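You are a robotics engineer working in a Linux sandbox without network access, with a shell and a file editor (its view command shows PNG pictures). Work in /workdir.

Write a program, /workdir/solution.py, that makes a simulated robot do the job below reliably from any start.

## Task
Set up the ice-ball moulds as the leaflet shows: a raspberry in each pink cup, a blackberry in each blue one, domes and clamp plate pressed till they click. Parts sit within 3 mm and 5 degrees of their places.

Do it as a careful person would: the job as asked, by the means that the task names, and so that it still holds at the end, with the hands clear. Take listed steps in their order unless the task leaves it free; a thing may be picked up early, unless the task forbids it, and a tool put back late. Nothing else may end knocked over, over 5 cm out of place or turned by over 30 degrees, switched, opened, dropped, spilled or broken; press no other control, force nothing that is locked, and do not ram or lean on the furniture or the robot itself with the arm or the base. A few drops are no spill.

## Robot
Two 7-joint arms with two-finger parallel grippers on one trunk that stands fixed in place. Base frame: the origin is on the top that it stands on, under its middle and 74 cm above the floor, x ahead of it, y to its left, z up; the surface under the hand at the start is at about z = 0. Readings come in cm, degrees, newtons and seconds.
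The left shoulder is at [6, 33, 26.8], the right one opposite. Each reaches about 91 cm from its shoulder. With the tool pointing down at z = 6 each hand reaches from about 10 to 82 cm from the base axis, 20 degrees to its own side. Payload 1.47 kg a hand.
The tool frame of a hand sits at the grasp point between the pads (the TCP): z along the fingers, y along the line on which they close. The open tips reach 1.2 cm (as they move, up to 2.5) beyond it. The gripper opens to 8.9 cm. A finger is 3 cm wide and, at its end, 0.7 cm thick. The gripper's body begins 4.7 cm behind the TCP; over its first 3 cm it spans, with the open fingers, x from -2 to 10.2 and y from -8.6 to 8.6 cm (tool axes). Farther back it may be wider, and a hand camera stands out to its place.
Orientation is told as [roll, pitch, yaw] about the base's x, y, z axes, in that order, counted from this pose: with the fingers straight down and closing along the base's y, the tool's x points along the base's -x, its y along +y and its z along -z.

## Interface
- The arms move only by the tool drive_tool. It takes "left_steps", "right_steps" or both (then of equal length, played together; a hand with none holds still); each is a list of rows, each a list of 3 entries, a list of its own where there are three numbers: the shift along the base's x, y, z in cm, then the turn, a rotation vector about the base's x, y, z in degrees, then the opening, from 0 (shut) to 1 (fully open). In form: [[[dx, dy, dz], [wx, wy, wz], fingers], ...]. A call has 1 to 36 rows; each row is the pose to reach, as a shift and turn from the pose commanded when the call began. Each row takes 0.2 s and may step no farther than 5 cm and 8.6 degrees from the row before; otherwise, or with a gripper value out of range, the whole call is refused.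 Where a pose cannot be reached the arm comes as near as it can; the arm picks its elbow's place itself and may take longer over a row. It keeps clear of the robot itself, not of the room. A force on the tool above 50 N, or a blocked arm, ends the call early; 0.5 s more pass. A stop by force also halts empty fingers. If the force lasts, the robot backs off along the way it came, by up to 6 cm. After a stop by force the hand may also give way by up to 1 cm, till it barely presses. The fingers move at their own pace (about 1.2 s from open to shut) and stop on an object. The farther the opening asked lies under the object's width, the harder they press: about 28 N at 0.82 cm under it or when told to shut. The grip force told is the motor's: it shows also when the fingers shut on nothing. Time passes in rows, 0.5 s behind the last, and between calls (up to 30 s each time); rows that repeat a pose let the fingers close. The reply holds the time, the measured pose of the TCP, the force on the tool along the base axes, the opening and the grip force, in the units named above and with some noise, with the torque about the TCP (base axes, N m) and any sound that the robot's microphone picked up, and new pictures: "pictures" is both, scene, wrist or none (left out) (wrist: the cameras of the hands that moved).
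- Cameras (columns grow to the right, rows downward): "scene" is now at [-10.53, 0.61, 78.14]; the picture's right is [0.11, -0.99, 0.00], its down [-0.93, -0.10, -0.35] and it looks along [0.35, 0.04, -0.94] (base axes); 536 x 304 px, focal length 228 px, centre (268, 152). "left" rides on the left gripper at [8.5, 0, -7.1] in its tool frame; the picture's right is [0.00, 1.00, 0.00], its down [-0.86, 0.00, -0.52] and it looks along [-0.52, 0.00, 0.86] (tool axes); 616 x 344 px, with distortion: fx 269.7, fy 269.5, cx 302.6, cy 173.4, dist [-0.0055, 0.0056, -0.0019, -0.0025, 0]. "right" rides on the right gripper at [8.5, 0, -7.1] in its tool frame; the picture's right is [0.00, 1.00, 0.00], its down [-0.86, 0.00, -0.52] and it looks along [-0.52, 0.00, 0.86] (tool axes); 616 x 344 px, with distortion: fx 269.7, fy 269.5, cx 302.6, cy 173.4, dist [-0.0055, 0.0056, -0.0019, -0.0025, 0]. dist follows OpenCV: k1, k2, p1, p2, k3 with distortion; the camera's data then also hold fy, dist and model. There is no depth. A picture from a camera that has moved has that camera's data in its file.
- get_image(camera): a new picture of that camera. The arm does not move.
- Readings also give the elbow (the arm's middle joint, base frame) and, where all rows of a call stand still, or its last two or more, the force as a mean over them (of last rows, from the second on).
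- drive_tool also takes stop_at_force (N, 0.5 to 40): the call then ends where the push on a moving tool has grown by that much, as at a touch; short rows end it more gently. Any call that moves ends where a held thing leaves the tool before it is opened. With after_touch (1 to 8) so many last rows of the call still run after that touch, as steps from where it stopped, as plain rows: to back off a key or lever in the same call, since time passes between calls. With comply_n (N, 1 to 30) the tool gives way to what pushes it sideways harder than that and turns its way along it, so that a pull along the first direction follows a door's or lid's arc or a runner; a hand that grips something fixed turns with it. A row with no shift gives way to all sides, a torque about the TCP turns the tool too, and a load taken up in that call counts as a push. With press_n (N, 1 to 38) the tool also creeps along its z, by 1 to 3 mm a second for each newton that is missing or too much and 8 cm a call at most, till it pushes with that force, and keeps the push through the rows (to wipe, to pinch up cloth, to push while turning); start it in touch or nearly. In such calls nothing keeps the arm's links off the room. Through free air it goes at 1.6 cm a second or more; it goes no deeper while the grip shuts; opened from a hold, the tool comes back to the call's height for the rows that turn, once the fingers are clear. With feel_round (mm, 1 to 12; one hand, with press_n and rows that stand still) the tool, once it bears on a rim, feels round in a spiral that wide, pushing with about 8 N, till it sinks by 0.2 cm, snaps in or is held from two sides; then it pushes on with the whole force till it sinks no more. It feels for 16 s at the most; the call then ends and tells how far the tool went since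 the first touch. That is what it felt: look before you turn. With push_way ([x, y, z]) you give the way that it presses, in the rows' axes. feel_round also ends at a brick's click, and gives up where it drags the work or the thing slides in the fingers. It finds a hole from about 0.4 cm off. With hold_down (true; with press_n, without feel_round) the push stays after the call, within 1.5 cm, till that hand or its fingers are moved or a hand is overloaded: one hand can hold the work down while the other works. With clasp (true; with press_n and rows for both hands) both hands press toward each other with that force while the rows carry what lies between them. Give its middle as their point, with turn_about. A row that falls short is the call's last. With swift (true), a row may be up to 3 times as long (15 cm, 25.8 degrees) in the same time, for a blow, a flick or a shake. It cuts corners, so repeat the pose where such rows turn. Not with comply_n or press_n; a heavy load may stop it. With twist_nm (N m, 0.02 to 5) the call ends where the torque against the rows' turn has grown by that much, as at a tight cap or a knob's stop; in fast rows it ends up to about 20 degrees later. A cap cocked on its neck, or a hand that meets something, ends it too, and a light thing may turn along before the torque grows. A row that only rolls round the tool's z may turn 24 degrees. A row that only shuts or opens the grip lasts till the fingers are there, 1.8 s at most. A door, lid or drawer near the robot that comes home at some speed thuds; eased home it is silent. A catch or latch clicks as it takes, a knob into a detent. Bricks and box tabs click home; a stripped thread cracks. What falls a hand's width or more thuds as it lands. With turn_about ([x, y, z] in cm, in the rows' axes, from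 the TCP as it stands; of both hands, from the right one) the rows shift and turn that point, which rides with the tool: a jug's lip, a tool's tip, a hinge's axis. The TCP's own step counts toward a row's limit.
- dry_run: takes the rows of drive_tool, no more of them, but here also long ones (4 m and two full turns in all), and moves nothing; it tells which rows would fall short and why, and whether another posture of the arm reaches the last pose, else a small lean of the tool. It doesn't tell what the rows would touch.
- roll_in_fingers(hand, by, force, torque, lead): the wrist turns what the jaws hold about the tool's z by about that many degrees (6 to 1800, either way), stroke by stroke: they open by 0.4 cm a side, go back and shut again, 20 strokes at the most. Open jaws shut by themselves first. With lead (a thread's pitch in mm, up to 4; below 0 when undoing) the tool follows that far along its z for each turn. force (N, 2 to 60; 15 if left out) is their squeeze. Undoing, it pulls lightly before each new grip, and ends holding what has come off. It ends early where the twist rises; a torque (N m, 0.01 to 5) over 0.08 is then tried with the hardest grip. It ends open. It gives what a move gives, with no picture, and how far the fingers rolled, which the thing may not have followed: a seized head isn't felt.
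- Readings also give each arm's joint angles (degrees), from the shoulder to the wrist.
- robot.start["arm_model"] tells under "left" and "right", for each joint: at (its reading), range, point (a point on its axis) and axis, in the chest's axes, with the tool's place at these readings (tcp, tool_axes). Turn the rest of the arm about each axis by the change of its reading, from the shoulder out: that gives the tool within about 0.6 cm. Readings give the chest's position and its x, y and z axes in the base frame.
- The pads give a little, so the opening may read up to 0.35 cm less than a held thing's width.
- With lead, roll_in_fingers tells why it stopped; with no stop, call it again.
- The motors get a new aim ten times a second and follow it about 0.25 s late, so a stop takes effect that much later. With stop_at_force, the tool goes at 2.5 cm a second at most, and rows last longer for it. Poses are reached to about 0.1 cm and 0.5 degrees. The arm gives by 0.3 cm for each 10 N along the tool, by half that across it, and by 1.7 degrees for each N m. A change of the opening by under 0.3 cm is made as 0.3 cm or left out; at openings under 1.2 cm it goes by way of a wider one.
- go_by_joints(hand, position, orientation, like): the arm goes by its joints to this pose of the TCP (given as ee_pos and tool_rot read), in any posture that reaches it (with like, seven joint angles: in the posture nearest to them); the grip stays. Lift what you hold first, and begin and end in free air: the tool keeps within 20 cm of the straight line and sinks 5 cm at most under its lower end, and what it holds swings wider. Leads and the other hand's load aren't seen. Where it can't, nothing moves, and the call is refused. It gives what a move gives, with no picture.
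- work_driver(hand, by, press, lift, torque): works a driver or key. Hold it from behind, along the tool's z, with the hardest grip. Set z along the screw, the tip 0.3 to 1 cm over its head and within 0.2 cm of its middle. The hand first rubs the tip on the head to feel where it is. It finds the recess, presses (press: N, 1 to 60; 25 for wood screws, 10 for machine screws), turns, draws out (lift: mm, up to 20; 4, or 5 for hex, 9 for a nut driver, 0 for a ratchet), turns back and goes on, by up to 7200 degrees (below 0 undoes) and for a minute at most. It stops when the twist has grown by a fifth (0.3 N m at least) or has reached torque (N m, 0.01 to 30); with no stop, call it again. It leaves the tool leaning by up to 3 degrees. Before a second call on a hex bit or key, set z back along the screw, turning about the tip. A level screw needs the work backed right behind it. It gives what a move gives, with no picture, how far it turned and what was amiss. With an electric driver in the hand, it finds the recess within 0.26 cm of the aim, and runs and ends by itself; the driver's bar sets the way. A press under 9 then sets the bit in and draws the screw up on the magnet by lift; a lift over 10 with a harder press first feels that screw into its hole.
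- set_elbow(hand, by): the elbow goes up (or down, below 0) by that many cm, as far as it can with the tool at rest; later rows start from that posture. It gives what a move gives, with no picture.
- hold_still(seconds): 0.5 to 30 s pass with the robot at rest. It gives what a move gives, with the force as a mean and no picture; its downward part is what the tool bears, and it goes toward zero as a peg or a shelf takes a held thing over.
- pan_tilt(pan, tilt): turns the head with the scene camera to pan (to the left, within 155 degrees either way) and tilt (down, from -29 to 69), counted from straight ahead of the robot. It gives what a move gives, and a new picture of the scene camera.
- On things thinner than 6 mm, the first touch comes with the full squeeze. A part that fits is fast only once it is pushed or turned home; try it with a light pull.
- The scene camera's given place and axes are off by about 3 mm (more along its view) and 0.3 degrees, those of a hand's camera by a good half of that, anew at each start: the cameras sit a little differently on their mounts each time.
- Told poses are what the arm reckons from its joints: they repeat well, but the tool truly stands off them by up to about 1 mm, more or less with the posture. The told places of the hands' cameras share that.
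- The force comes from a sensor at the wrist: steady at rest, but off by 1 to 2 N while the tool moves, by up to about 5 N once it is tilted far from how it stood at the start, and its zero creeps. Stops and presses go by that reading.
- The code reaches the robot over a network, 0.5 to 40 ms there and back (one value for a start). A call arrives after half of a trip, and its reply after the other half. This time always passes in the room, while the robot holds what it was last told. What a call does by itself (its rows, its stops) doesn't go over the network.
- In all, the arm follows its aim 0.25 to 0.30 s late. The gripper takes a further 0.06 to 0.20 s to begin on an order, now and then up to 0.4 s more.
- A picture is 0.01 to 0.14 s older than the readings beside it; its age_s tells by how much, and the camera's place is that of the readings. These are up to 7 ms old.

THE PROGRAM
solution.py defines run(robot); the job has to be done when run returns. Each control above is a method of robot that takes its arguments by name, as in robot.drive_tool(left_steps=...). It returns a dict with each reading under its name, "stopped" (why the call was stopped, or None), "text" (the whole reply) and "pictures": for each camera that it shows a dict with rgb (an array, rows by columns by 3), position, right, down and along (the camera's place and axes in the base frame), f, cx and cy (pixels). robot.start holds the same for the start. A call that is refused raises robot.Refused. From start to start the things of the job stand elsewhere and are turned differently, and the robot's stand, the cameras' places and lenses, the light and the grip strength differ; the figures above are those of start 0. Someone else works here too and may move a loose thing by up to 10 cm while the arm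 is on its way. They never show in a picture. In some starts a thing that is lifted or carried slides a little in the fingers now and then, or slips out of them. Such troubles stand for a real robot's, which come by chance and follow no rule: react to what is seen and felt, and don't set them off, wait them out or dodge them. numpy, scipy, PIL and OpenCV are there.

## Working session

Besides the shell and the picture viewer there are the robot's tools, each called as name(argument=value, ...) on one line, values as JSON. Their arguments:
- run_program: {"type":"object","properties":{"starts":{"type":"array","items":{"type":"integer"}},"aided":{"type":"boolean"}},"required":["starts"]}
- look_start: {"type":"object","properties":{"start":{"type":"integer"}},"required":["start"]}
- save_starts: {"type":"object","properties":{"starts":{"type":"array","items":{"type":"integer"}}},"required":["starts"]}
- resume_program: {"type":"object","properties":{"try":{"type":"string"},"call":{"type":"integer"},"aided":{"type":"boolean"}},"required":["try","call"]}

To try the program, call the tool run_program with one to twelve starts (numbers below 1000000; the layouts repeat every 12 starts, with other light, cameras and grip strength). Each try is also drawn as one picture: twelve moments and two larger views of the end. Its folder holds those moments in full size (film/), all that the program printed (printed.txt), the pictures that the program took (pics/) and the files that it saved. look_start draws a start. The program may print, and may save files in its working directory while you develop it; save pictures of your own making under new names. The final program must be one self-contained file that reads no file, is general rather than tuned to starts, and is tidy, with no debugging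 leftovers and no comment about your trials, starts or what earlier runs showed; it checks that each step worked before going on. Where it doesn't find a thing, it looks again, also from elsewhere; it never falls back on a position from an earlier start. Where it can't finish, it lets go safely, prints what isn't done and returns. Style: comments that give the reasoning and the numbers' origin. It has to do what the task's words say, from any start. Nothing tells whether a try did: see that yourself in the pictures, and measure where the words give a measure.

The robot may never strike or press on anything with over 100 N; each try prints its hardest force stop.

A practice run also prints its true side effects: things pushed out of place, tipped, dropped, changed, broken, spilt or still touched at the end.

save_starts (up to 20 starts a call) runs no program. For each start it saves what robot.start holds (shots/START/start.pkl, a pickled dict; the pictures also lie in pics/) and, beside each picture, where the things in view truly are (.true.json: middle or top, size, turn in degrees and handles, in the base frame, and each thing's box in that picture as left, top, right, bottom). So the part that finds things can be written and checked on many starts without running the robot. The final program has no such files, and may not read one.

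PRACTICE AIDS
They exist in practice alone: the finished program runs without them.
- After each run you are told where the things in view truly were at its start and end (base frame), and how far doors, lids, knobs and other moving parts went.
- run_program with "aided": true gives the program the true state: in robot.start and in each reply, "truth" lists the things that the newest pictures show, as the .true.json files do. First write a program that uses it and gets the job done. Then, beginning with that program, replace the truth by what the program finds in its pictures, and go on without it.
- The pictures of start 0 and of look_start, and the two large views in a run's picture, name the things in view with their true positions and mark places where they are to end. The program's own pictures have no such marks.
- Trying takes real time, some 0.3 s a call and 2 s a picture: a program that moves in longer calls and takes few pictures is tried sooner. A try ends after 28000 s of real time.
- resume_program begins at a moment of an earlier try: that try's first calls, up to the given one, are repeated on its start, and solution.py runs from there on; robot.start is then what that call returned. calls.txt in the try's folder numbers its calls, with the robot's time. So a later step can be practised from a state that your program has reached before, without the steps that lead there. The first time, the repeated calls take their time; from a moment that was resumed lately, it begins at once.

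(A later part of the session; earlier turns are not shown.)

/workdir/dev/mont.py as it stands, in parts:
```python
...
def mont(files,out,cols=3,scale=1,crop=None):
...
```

View /workdir/view/a.png

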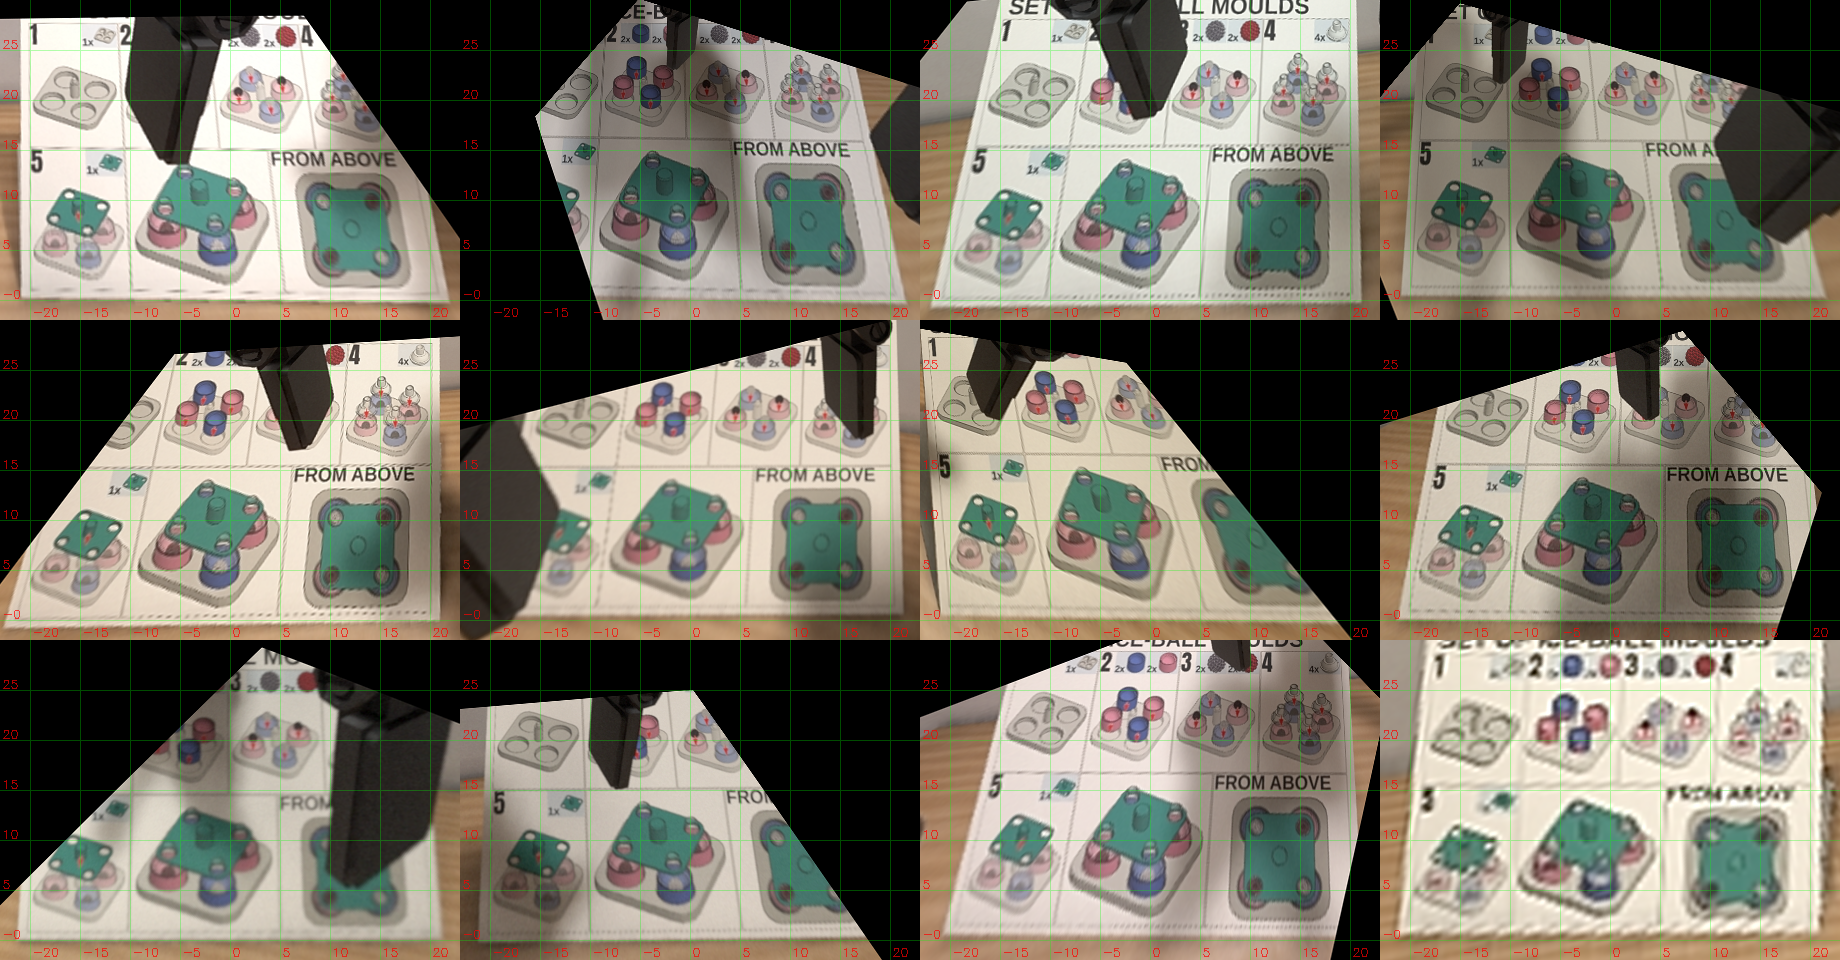

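```bash
cd /workdir && ls -la && ls dev runs shots src
```

```text
total 48
drwxr-xr-x  9 agent agent 4096 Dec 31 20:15 .
drwxr-xr-x 22 root  root  4096 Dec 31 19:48 ..
drwxr-xr-x  2 agent agent 4096 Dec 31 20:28 dev
drwxr-xr-x  2 agent agent 4096 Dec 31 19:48 pics
drwxr-xr-x  8 agent agent 4096 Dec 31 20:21 runs
drwxr-xr-x 14 agent agent 4096 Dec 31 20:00 shots
-rw-r--r--  1 agent agent 4305 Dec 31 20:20 solution.py
drwxr-xr-x  2 agent agent 4096 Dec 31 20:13 src
drwxr-xr-x  3 agent agent 4096 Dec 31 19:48 start0
drwxr-xr-x  2 agent agent 4096 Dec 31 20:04 view
dev:
dump.py
e1.py
e2.py
e3.py
e4.py
e5.py
k1.py
k2.py
kin0.py
m1.py
m2.py
m3.py
m4.py
m5.py
m6.py
m7.py
mont.py
vis0.py
xlib.py

runs:
002_start9
003_start2
004_start2
005_start2
006_start2
007_start2

shots:
0
1
10
11
2
3
4
5
6
7
8
9

src:
```

```bash
cd /workdir && cat dev/kin0.py dev/vis0.py dev/xlib.py dev/m5.py dev/mont.py dev/dump.py
```

```text
def rz(a):
    c,s,o=np.cos(a),np.sin(a),np.zeros_like(a)
    return np.stack([c,-s,o,s,c,o,o,o,o+1],-1).reshape(np.shape(a)+(3,3))
def ry(a):
    c,s,o=np.cos(a),np.sin(a),np.zeros_like(a)
    return np.stack([c,o,s,o,o+1,o,-s,o,c],-1).reshape(np.shape(a)+(3,3))
UP=np.array([5.25,0,29.3]); FORE=np.array([-7.75,0,34.25]); HAND=np.array([-7.6,0,24.7]); FLIP=np.diag([-1.,-1,1])
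class Kin:
    def __init__(s,start,h):
        m=start['arm_model'][h]; s.S=np.array(m['point'][0])+np.array(start['chest position']); g=np.sign(m['axis'][0][2]); s.sg=np.array([g,1,g,1,g,1,g]); s.lim=np.array(m['range'])
    def frames(s,q):
        q=np.radians(np.asarray(q,float)*s.sg); R1=rz(q[...,0]); R2=R1@ry(q[...,1]); R3=R2@rz(q[...,2]); R4=R3@ry(q[...,3]); R5=R4@rz(q[...,4]); R6=R5@ry(q[...,5]); R7=R6@rz(q[...,6])@FLIP
        E=s.S+R3@UP; W=E+R4@FORE; T=W+R6@HAND; S=np.broadcast_to(s.S,E.shape)
        return [(S,R1),(S,R2),(E,R3),(E,R4),(W,R5),(W,R6),(T,R7)]
    def ik(s,p,R,q7):
        q7=np.radians(np.asarray(q7,float)*s.sg[6]); R6=R@FLIP@rz(-q7); d=p-R6@HAND-s.S; L=np.linalg.norm(d,axis=-1); d=d/L[...,None]
        l1,l2=np.linalg.norm(UP),np.linalg.norm(FORE)
        with np.errstate(invalid='ignore'):
            q4=np.arccos((L*L-l1*l1-l2*l2)/(2*l1*l2))+np.arctan2(UP[0],UP[2])-np.arctan2(FORE[0],FORE[2])
            v=(ry(-q4)@UP+FORE)/L[...,None]; y6=R6[...,1]; k=(d*y6).sum(-1); e1=y6-d*k[...,None]; n=np.linalg.norm(e1,axis=-1); e1=e1/n[...,None]; e2=np.cross(d,e1)
            a=-v[...,2]*k/n; b=np.sqrt(v[...,0]**2-a*a); out=[]
        for sb in (1,-1):
            z4=d*v[...,2:3]+e1*a[...,None]+e2*(sb*b)[...,None]; x4=(d-z4*v[...,2:3])/v[...,0:1]; R4=np.stack([x4,np.cross(z4,x4),z4],-1)
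            R3=R4@ry(-q4); M=np.swapaxes(R4,-1,-2)@R6; q5=np.arctan2(-M[...,0,1],M[...,1,1]); q6=np.arctan2(-M[...,2,0],M[...,2,2])
            for f in (1,-1):
                out.append(np.stack([np.arctan2(f*R3[...,1,2],f*R3[...,0,2]),f*np.arccos(np.clip(R3[...,2,2],-1,1)),np.arctan2(f*R3[...,2,1],-f*R3[...,2,0]),q4,q5,q6,q7+0*q4],-1))
        Q=np.degrees(np.stack(out,-2))*s.sg; Q[...,3]%=360
        return Q,((Q>s.lim[:,0]+2)&(Q<s.lim[:,1]-2)).all(-1)
import numpy as np, cv2, json, pickle
from scipy.ndimage import map_coordinates
from scipy.optimize import least_squares
class Cam:
    def __init__(s,p):
        s.rgb=p['rgb']; s.pos=np.array(p['position'],float); s.R=np.array([p['right'],p['down'],p['along']],float)
        s.f=np.array([p['f'],p.get('fy',p['f'])]); s.c=np.array([p['cx'],p['cy']]); s.k=np.array(p.get('dist',np.zeros(5)),float)
    def proj(s,P,dp=0):
        q=(np.asarray(P)-s.pos-dp)@s.R.T; x=q[...,0]/q[...,2]; y=q[...,1]/q[...,2]; r=x*x+y*y
        k1,k2,p1,p2,k3=s.k; a=1+r*(k1+r*(k2+r*k3))
        return np.stack([x*a+2*p1*x*y+p2*(r+2*x*x),y*a+p1*(r+2*y*y)+2*p2*x*y],-1)*s.f+s.c
    def ray(s,uv):
        K=np.array([[s.f[0],0,s.c[0]],[0,s.f[1],s.c[1]],[0,0,1]])
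        n=cv2.undistortPoints(np.array(uv,float).reshape(-1,1,2),K,s.k)[:,0]
        return np.c_[n,np.ones(len(n))]@s.R
    def at(s,uv,z):
        d=s.ray(uv); return s.pos+d*((z-s.pos[2])/d[:,2:3])
    def top(s,c,z,half,res=0.025):
        g=np.arange(-half,half,res); X,Y=np.meshgrid(c[0]-g,c[1]-g,indexing='ij')
        uv=s.proj(np.stack([X,Y,np.full_like(X,z)],-1)).astype(np.float32)
        return cv2.remap(s.rgb,uv[...,0],uv[...,1],cv2.INTER_CUBIC)
    def side(s,c,half,z0,z1,res=0.02):
        d=np.array(c[:2])-s.pos[:2]; d/=np.linalg.norm(d); e=np.array([d[1],-d[0]])
        Z,G=np.meshgrid(np.arange(z1,z0,-res),np.arange(-half,half,res),indexing='ij')
        uv=s.proj(np.stack([c[0]+G*e[0],c[1]+G*e[1],Z],-1)).astype(np.float32)
        return cv2.remap(s.rgb,uv[...,0],uv[...,1],cv2.INTER_CUBIC)
def load(f):
    p=json.load(open(f+'.json')); p['rgb']=cv2.imread(f+'.png')[...,::-1].copy(); return Cam(p)
def circ(c,r,z,n=72):
    a=np.linspace(0,2*np.pi,n,endpoint=False); return np.c_[c[0]+r*np.cos(a),c[1]+r*np.sin(a),np.full(n,z)]
def draw(cam,curves,scale=3,crop=None,dp=0):
    im=cv2.resize(cam.rgb[...,::-1],None,fx=scale,fy=scale,interpolation=cv2.INTER_CUBIC)
    for C in curves:
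        for u in cam.proj(C,dp): cv2.circle(im,tuple(np.int32((u+.5)*scale-.5+.5)),1,(0,255,0),-1)
    if crop: im=im[crop[1]*scale:crop[3]*scale,crop[0]*scale:crop[2]*scale]
    return im
def edges(cam,C,w,dp=0):
    uv=cam.proj(C,dp); t=np.roll(uv,-1,0)-np.roll(uv,1,0); n=np.c_[t[:,1],-t[:,0]]; n/=np.linalg.norm(n,axis=1)[:,None]
    s=np.arange(-w-1,w+1.01,.25); P=uv[:,None]+n[:,None]*s[None,:,None]
    im=cv2.GaussianBlur(cam.rgb.astype(np.float32),(0,0),.6)
    v=np.stack([map_coordinates(im[...,k],[P[...,1],P[...,0]],order=3,mode='nearest') for k in range(3)],-1)
    g=np.linalg.norm(v[:,4:]-v[:,:-4],axis=-1); s=s[2:-2]; i=g[:,1:-1].argmax(1)+1; r=np.arange(len(i))
    a,b,c=g[r,i-1],g[r,i],g[r,i+1]; o=s[i]+.25*np.clip(.5*(a-c)/np.minimum(a-2*b+c,-1e-6),-1,1)
    ok=(b>6)&(i>1)&(i<len(s)-2)
    return uv+n*o[:,None],n,ok
def fit(cams,model,p0,ws=(6,4,3,2,1.5),extra=None):
    p=np.array(p0,float)
    for w in ws:
        obs=[[edges(c,C,w) for C in model(p)] for c in cams]
        def res(p):
            M=model(p); return np.concatenate([(((c.proj(C)-e)*n).sum(1))[ok] for c,o in zip(cams,obs) for C,(e,n,ok) in zip(M,o)])
        r=least_squares(res,p,loss='cauchy',f_scale=.4); p=r.x
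    return p,np.median(np.abs(r.fun)),len(r.fun)
import numpy as np, pickle, time, os
from scipy.spatial.transform import Rotation as Rot
R0=np.diag([-1.,1.,-1.])
def rot(rpy): return Rot.from_euler('xyz',rpy,degrees=True).as_matrix()@R0
def rpy_of(R): return Rot.from_matrix(R@R0).as_euler('xyz',degrees=True)
def tool(yaw,pitch=0,roll=0): return rot([roll,pitch,yaw])
class X:
    def __init__(s,robot):
        s.r=robot; s.last=robot.start; s.log=[]; s.grip={h:min(1,robot.start[h+'_gripper_width']/8.87) for h in('left','right')}
    def pose(s,h): return np.array(s.last[h+'_ee_pos']),rot(s.last[h+'_tool_rot'])
    def note(s,tag,rep,h=None):
        if 'left_ee_pos' in rep: s.last=rep
        s.log.append((tag,rep))
        if h and tag: print(tag,rep[h+'_ee_pos'],'F',rep[h+'_ft_force'],'M',rep[h+'_moment'],'w',rep[h+'_gripper_width'],rep[h+'_finger_force'],[l.split('; the commanded')[0].replace('the force on the tool changed by as much as was asked','touch') for l in rep['text'].split(chr(10)) if not l.startswith(('left_','right_','chest','head','time','left joints','right joints'))] or '')
        return rep
    def move(s,h,p,R=None,g=None,tag='',pic='none',step=4,ang=7,hold=1,**kw):
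        p0,Ra=s.pose(h); R=Ra if R is None else R
        if g is not None: s.grip[h]=g
        d=np.array(p,float)-p0; w=Rot.from_matrix(R@Ra.T).as_rotvec(degrees=True)
        n=max(1,int(np.ceil(max(np.linalg.norm(d)/step,np.linalg.norm(w)/ang))))
        n=min(n,36-hold)
        rows=[[list(d*min(i,n)/n),list(w*min(i,n)/n),s.grip[h]] for i in range(1,n+1+hold)]
        return s.note(tag,s.r.drive_tool(**{h+'_steps':rows},pictures=pic,**kw),h)
    def rel(s,h,d,**kw): return s.move(h,s.pose(h)[0]+np.array(d),**kw)
    def fingers(s,h,g,tag='',n=3,pic='none'):
        s.grip[h]=g
        return s.note(tag,s.r.drive_tool(**{h+'_steps':[[[0,0,0],[0,0,0],g]]*n},pictures=pic),h)
    def snap(s,cam,tag=''):
        return s.note(tag,s.r.get_image(camera=cam))
    def look(s,h,at,yaw,pitch,dist,tag,**kw):
        R=tool(yaw,pitch); al=R@np.array([-.517,0,.856]); c=np.array(at)-al*dist
        return s.move(h,c-R@np.array([8.5,0,-7.1]),R,tag=tag,pic='wrist',**kw)
    def save(s,name='log.pkl'): pickle.dump(s.log,open(name,'wb'))
import sys; sys.path.insert(0,'dev')
from xlib import *
from vis0 import *
from mont import mont
exec(open('dev/kin0.py').read())
st=pickle.load(open('shots/2/start.pkl','rb')); K={h:Kin(st,h) for h in('left','right')}
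log=pickle.load(open('runs/005_start2/log.pkl','rb'))
LINKS=[(0,[(0,0,-9,4.8),(0,0,-4,5),(0,0,0,5.2)]),
(1,[(0,7,0,5),(0,8,6,4.8),(0,7,12,4.8),(0,2,15,4.8),(0,0,19,4.8)]),
(2,[(-5.25,0,-7,4.6),(-3,0,-3,4.6),(0,0,0,4.8)]),
(3,[(0,-7,0,4.6),(-4,-7,4,4.6),(-7.75,-6,8,4.6),(-7.75,-1,11,4.6),(-7.75,0,15,4.4),(-7.75,0,20,4.2)]),
(4,[(0,0,-11,4.2),(0,-4,-8,3.8),(0,-6,-4,3.5),(0,-5,0,3.8)]),
(5,[(0,0,0,4.2),(-4,1,-2,4.2),(-7.6,0,-3,4.2),(-7.6,0,3,4.2),(-7.6,0,8,4.)]),
(6,[(0,0,-13,4),(0,0,-8,4),(9,0,-7.6,2.2),(0,0,0,1)])]
ims=[]; last=None
for t,r in log:
    if 'time_s' in r: last=r
    for cn,p in r['pictures'].items():
        c=Cam(p); sc=1.4 if cn=='scene' else 1.48
        im=cv2.resize(c.rgb[...,::-1],None,fx=sc,fy=sc,interpolation=cv2.INTER_CUBIC)
        for h in K:
            if h==cn: continue
            F=K[h].frames(last[h+'_joint angles'])
            for k,L in LINKS:
                for s in L:
                    P=F[k][0]+F[k][1]@(np.array(s[:3])*[1,K[h].sg[0],1]); z=(P-c.pos)@c.R[2]
                    if z>8:
                        d=(P-c.pos)/np.linalg.norm(P-c.pos); e=np.cross(d,[0,0,1.]); e/=np.linalg.norm(e); a=np.linspace(0,6.28,30)[:,None]
                        cv2.polylines(im,[np.int32(c.proj(P+s[3]*(np.cos(a)*e+np.sin(a)*np.cross(d,e)))*sc)],True,[(0,0,255),(0,200,0),(255,0,0),(0,160,255),(255,0,255),(200,200,0),(0,0,0)][k],1)
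        ims.append(im)
print(len(ims))
mont([ims[i] for i in map(int,sys.argv[1:])],'view/a.png',2)
import sys,cv2,numpy as np,os
def mont(files,out,cols=3,scale=1,crop=None):
    ims=[]
    for f in files:
        i=cv2.imread(f) if isinstance(f,str) else f
        if crop: i=i[crop[1]:crop[3],crop[0]:crop[2]]
        i=cv2.resize(i,None,fx=scale,fy=scale,interpolation=cv2.INTER_CUBIC if scale>1 else cv2.INTER_AREA)
        if isinstance(f,str): cv2.putText(i,os.path.basename(f)[:-4],(4,14),0,0.5,(0,255,255),1)
        ims.append(i)
    H=max(i.shape[0] for i in ims);W=max(i.shape[1] for i in ims)
    rows=(len(ims)+cols-1)//cols
    o=np.zeros((H*rows,W*cols,3),np.uint8)
    for k,i in enumerate(ims): o[k//cols*H:k//cols*H+i.shape[0],k%cols*W:k%cols*W+i.shape[1]]=i
    cv2.imwrite(out,o)
if __name__=='__main__':
    import glob
    d=sys.argv[1]; cols=int(sys.argv[2]); sc=float(sys.argv[3]); crop=None; a=sys.argv[4:]
    if ',' in a[0]: crop=[int(v) for v in a[0].split(',')]; a=a[1:]
    fs=[]
    for n in a: fs+=sorted(glob.glob(f'{d}/{n}*.png'))
    mont(fs,'view/a.png',cols,sc,crop)
import json,glob,pickle,cv2,numpy as np
for s in range(12):
    print('start',s)
    seen={}
    for c in ['scene','left','right']:
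        for t in json.load(open(f'shots/{s}/pics/000_{c}.true.json'))['things']:
            seen[(t['name'],tuple(t['centre']))]=t
    for k,t in sorted(seen.items()): print('  ',t['name'],t['centre'],t['size'],t['yaw'],t['foot_top_z'])
    d=pickle.load(open(f'shots/{s}/start.pkl','rb'))
    print('  ',d['left_ee_pos'],d['right_ee_pos'],d['head pan, tilt'],d['chest position'],d['pictures']['scene']['position'],d['pictures']['scene']['f'],d['pictures']['left']['f'],d['pictures']['left']['rgb'].shape, d['left_tool_rot'], d['right_tool_rot'])
ims=[cv2.imread(f'shots/{s}/pics/000_scene.png') for s in range(12)]
print([i.shape for i in ims])
```

```bash
cd /workdir && python3 dev/dump.py | cut -c1-170 | head -80; python3 - <<'E'
import sys; sys.path.insert(0,'dev')
from mont import mont
mont([f'shots/{s}/pics/000_scene.png' for s in range(12)],'view/a.png',3,1.2)
E
```

```text
start 0
   blue mould cup [36.2, 32.5, 1.8] [5.8, 5.8, 3.6] -79.0 [0.0, 3.6]
   frosted dome [0.9, -9.8, 2.3] [5.6, 5.6, 4.6] -123.0 [0.0, 4.6]
   frosted dome [15.3, -6.0, 2.3] [5.6, 5.6, 4.6] -106.0 [0.0, 4.6]
   frosted dome [27.1, -12.2, 2.3] [5.6, 5.6, 4.6] 45.0 [0.0, 4.6]
   frosted dome [40.0, -11.6, 2.3] [5.6, 5.6, 4.6] -178.0 [0.0, 4.6]
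   large blackberry [27.1, 52.0, 1.6] [2.2, 2.2, 2.3] 82.0 [0.4, 2.7]
   large blackberry [29.0, 47.2, 1.6] [2.2, 2.2, 2.3] 32.0 [0.4, 2.7]
   large raspberry [24.2, 45.3, 1.6] [2.2, 2.2, 2.3] -18.0 [0.4, 2.7]
   leaflet [54.6, 17.9, 13.3] [42.0, 19.3, 26.5] -92.0 [0.0, 26.5]
   pink mould cup [1.9, 20.1, 1.8] [5.8, 5.8, 3.6] -62.0 [0.0, 3.6]
   pink mould cup [20.9, 28.3, 1.8] [5.8, 5.8, 3.6] 10.0 [0.0, 3.6]
   square berry dish [25.6, 48.7, 0.5] [10.6, 10.6, 0.9] -68.0 [0.0, 0.9]
   teal clamp plate [32.7, -28.3, 1.7] [12.6, 12.6, 3.4] -114.0 [0.0, 3.4]
   white mould tray [19.7, 9.5, 3.5] [17.6, 17.6, 7.1] -84.0 [0.0, 7.1]
   [33.91, 41.25, 34.28] [46.26, 1.93, 29.01] [6.3, 69.5] [0.0, 0.0, 26.77] [-10.53   0.61  78.14] 228.0 269.7 (344, 616, 3) [0.0, 0.0, 0.0] [0.0, 0.0, 0.0]
start 1
   blue mould cup [-3.4, -18.0, 1.8] [5.8, 5.8, 3.6] -45.0 [0.0, 3.6]
   blue mould cup [12.2, -4.8, 1.8] [5.8, 5.8, 3.6] 19.0 [0.0, 3.6]
   frosted dome [34.4, -33.3, 2.3] [5.6, 5.6, 4.6] 81.0 [0.0, 4.6]
   frosted dome [40.4, -50.3, 2.3] [5.6, 5.6, 4.6] -4.0 [0.0, 4.6]
   frosted dome [44.6, -30.2, 2.3] [5.6, 5.6, 4.6] -57.0 [0.0, 4.6]
   frosted dome [48.1, -18.4, 2.3] [5.6, 5.6, 4.6] -84.0 [0.0, 4.6]
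   large blackberry [10.3, 18.8, 1.6] [2.2, 2.2, 2.3] 82.0 [0.4, 2.7]
   large raspberry [5.4, 16.9, 1.6] [2.2, 2.2, 2.3] -68.0 [0.4, 2.7]
   large raspberry [7.3, 12.0, 1.6] [2.2, 2.2, 2.3] -18.0 [0.4, 2.7]
   leaflet [50.2, 6.0, 13.3] [42.0, 19.3, 26.5] -48.0 [0.0, 26.5]
   pink mould cup [15.1, -25.6, 1.8] [5.8, 5.8, 3.6] 107.0 [0.0, 3.6]
   pink mould cup [20.8, 6.4, 1.8] [5.8, 5.8, 3.6] 28.0 [0.0, 3.6]
   teal clamp plate [58.2, -43.8, 1.7] [12.6, 12.6, 3.4] 14.0 [0.0, 3.4]
   white mould tray [34.5, -10.1, 3.5] [17.6, 17.6, 7.1] 141.0 [0.0, 7.1]
   [46.26, -0.21, 25.9] [33.33, -50.93, 35.67] [-7.4, 65.5] [0.01, 0.0, 26.8] [-10.04  -0.77  78.55] 200.1 269.7 (344, 616, 3) [0.0, 0.0, -0.1] [0.1, -0.1, 0.0]
start 2
   blue mould cup [20.7, 42.2, 1.8] [5.8, 5.8, 3.6] -20.0 [0.0, 3.6]
   blue mould cup [42.3, 17.8, 1.8] [5.8, 5.8, 3.6] -123.0 [0.0, 3.6]
   frosted dome [27.7, -8.9, 2.3] [5.6, 5.6, 4.6] -86.0 [0.0, 4.6]
   frosted dome [29.6, -23.5, 2.3] [5.6, 5.6, 4.6] 72.0 [0.0, 4.6]
   frosted dome [38.9, -4.0, 2.3] [5.6, 5.6, 4.6] -178.0 [0.0, 4.6]
   frosted dome [40.6, -20.1, 2.3] [5.6, 5.6, 4.6] -94.0 [0.0, 4.6]
   large blackberry [34.5, 47.3, 1.6] [2.2, 2.2, 2.3] 82.0 [0.4, 2.7]
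   large blackberry [36.4, 42.5, 1.6] [2.2, 2.2, 2.3] 32.0 [0.4, 2.7]
   large raspberry [29.7, 45.4, 1.6] [2.2, 2.2, 2.3] -68.0 [0.4, 2.7]
   large raspberry [31.6, 40.6, 1.6] [2.2, 2.2, 2.3] -18.0 [0.4, 2.7]
   leaflet [61.8, 14.8, 13.3] [42.0, 19.3, 26.5] -102.0 [0.0, 26.5]
   pink mould cup [17.5, 21.4, 1.8] [5.8, 5.8, 3.6] 161.0 [0.0, 3.6]
   pink mould cup [36.4, 30.9, 1.8] [5.8, 5.8, 3.6] -80.0 [0.0, 3.6]
   square berry dish [33.0, 43.9, 0.5] [10.6, 10.6, 0.9] -68.0 [0.0, 0.9]
   teal clamp plate [34.3, -39.7, 1.7] [12.6, 12.6, 3.4] 116.0 [0.0, 3.4]
   white mould tray [23.9, 5.4, 3.5] [17.6, 17.6, 7.1] -96.0 [0.0, 7.1]
   [36.05, 29.04, 34.19] [46.23, 1.23, 35.21] [2.8, 62.6] [0.01, -0.01, 26.8] [-9.65  0.3  78.86] 203.0 269.7 (344, 616, 3) [0.0, 0.0, -0.1] [0.0, -0.1, 0.1]
start 3
   blue mould cup [15.9, -26.4, 1.8] [5.8, 5.8, 3.6] 48.0 [0.0, 3.6]
   blue mould cup [23.3, 3.1, 1.8] [5.8, 5.8, 3.6] -129.0 [0.0, 3.6]
   frosted dome [28.4, -32.3, 2.3] [5.6, 5.6, 4.6] -53.0 [0.0, 4.6]
   frosted dome [48.0, -31.6, 2.3] [5.6, 5.6, 4.6] 158.0 [0.0, 4.6]
   frosted dome [60.8, -49.3, 2.3] [5.6, 5.6, 4.6] -49.0 [0.0, 4.6]
   frosted dome [64.4, -30.9, 2.3] [5.6, 5.6, 4.6] 125.0 [0.0, 4.6]
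   large blackberry [6.9, 18.7, 1.6] [2.2, 2.2, 2.3] 138.0 [0.4, 2.7]
   large blackberry [11.9, 17.6, 1.6] [2.2, 2.2, 2.3] 88.0 [0.4, 2.7]
   large raspberry [5.8, 13.6, 1.6] [2.2, 2.2, 2.3] -12.0 [0.4, 2.7]
   large raspberry [10.8, 12.5, 1.6] [2.2, 2.2, 2.3] 38.0 [0.4, 2.7]
   leaflet [60.9, -1.7, 13.3] [42.0, 19.3, 26.5] -52.0 [0.0, 26.5]
   pink mould cup [10.6, -5.1, 1.8] [5.8, 5.8, 3.6] -141.0 [0.0, 3.6]
   pink mould cup [18.0, -10.7, 1.8] [5.8, 5.8, 3.6] 40.0 [0.0, 3.6]
   teal clamp plate [45.5, -62.9, 1.7] [12.6, 12.6, 3.4] -90.0 [0.0, 3.4]
   white mould tray [35.2, -18.2, 3.5] [17.6, 17.6, 7.1] -47.0 [0.0, 7.1]
   [49.2, -1.96, 26.47] [34.72, -40.62, 33.91] [-27.1, 63.8] [-0.0, -0.0, 26.8] [-10.46  -2.84  78.73] 228.7 269.7 (344, 616, 3) [0.0, 0.0, 0.0] [0.1, 0.0, 0.0]
start 4
   blue mould cup [11.7, 46.5, 1.8] [5.8, 5.8, 3.6] 89.0 [0.0, 3.6]
   blue mould cup [34.4, 31.1, 1.8] [5.8, 5.8, 3.6] -92.0 [0.0, 3.6]
   frosted dome [12.6, -20.8, 2.3] [5.6, 5.6, 4.6] 73.0 [0.0, 4.6]
   frosted dome [21.8, -17.8, 2.3] [5.6, 5.6, 4.6] 46.0 [0.0, 4.6]
   frosted dome [23.8, -2.2, 2.3] [5.6, 5.6, 4.6] -101.0 [0.0, 4.6]
   frosted dome [41.8, -1.8, 2.3] [5.6, 5.6, 4.6] 3.0 [0.0, 4.6]
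   large blackberry [28.7, 54.2, 1.6] [2.2, 2.2, 2.3] 64.0 [0.4, 2.7]
   large blackberry [29.1, 49.0, 1.6] [2.2, 2.2, 2.3] 14.0 [0.4, 2.7]
   large raspberry [23.5, 53.8, 1.6] [2.2, 2.2, 2.3] -86.0 [0.4, 2.7]
   large raspberry [23.9, 48.6, 1.6] [2.2, 2.2, 2.3] -36.0 [0.4, 2.7]
   leaflet [58.4, 27.7, 13.3] [42.0, 19.3, 26.5] -98.0 [0.0, 26.5]
   pink mould cup [28.2, 66.0, 1.8] [5.8, 5.8, 3.6] -92.0 [0.0, 3.6]
```

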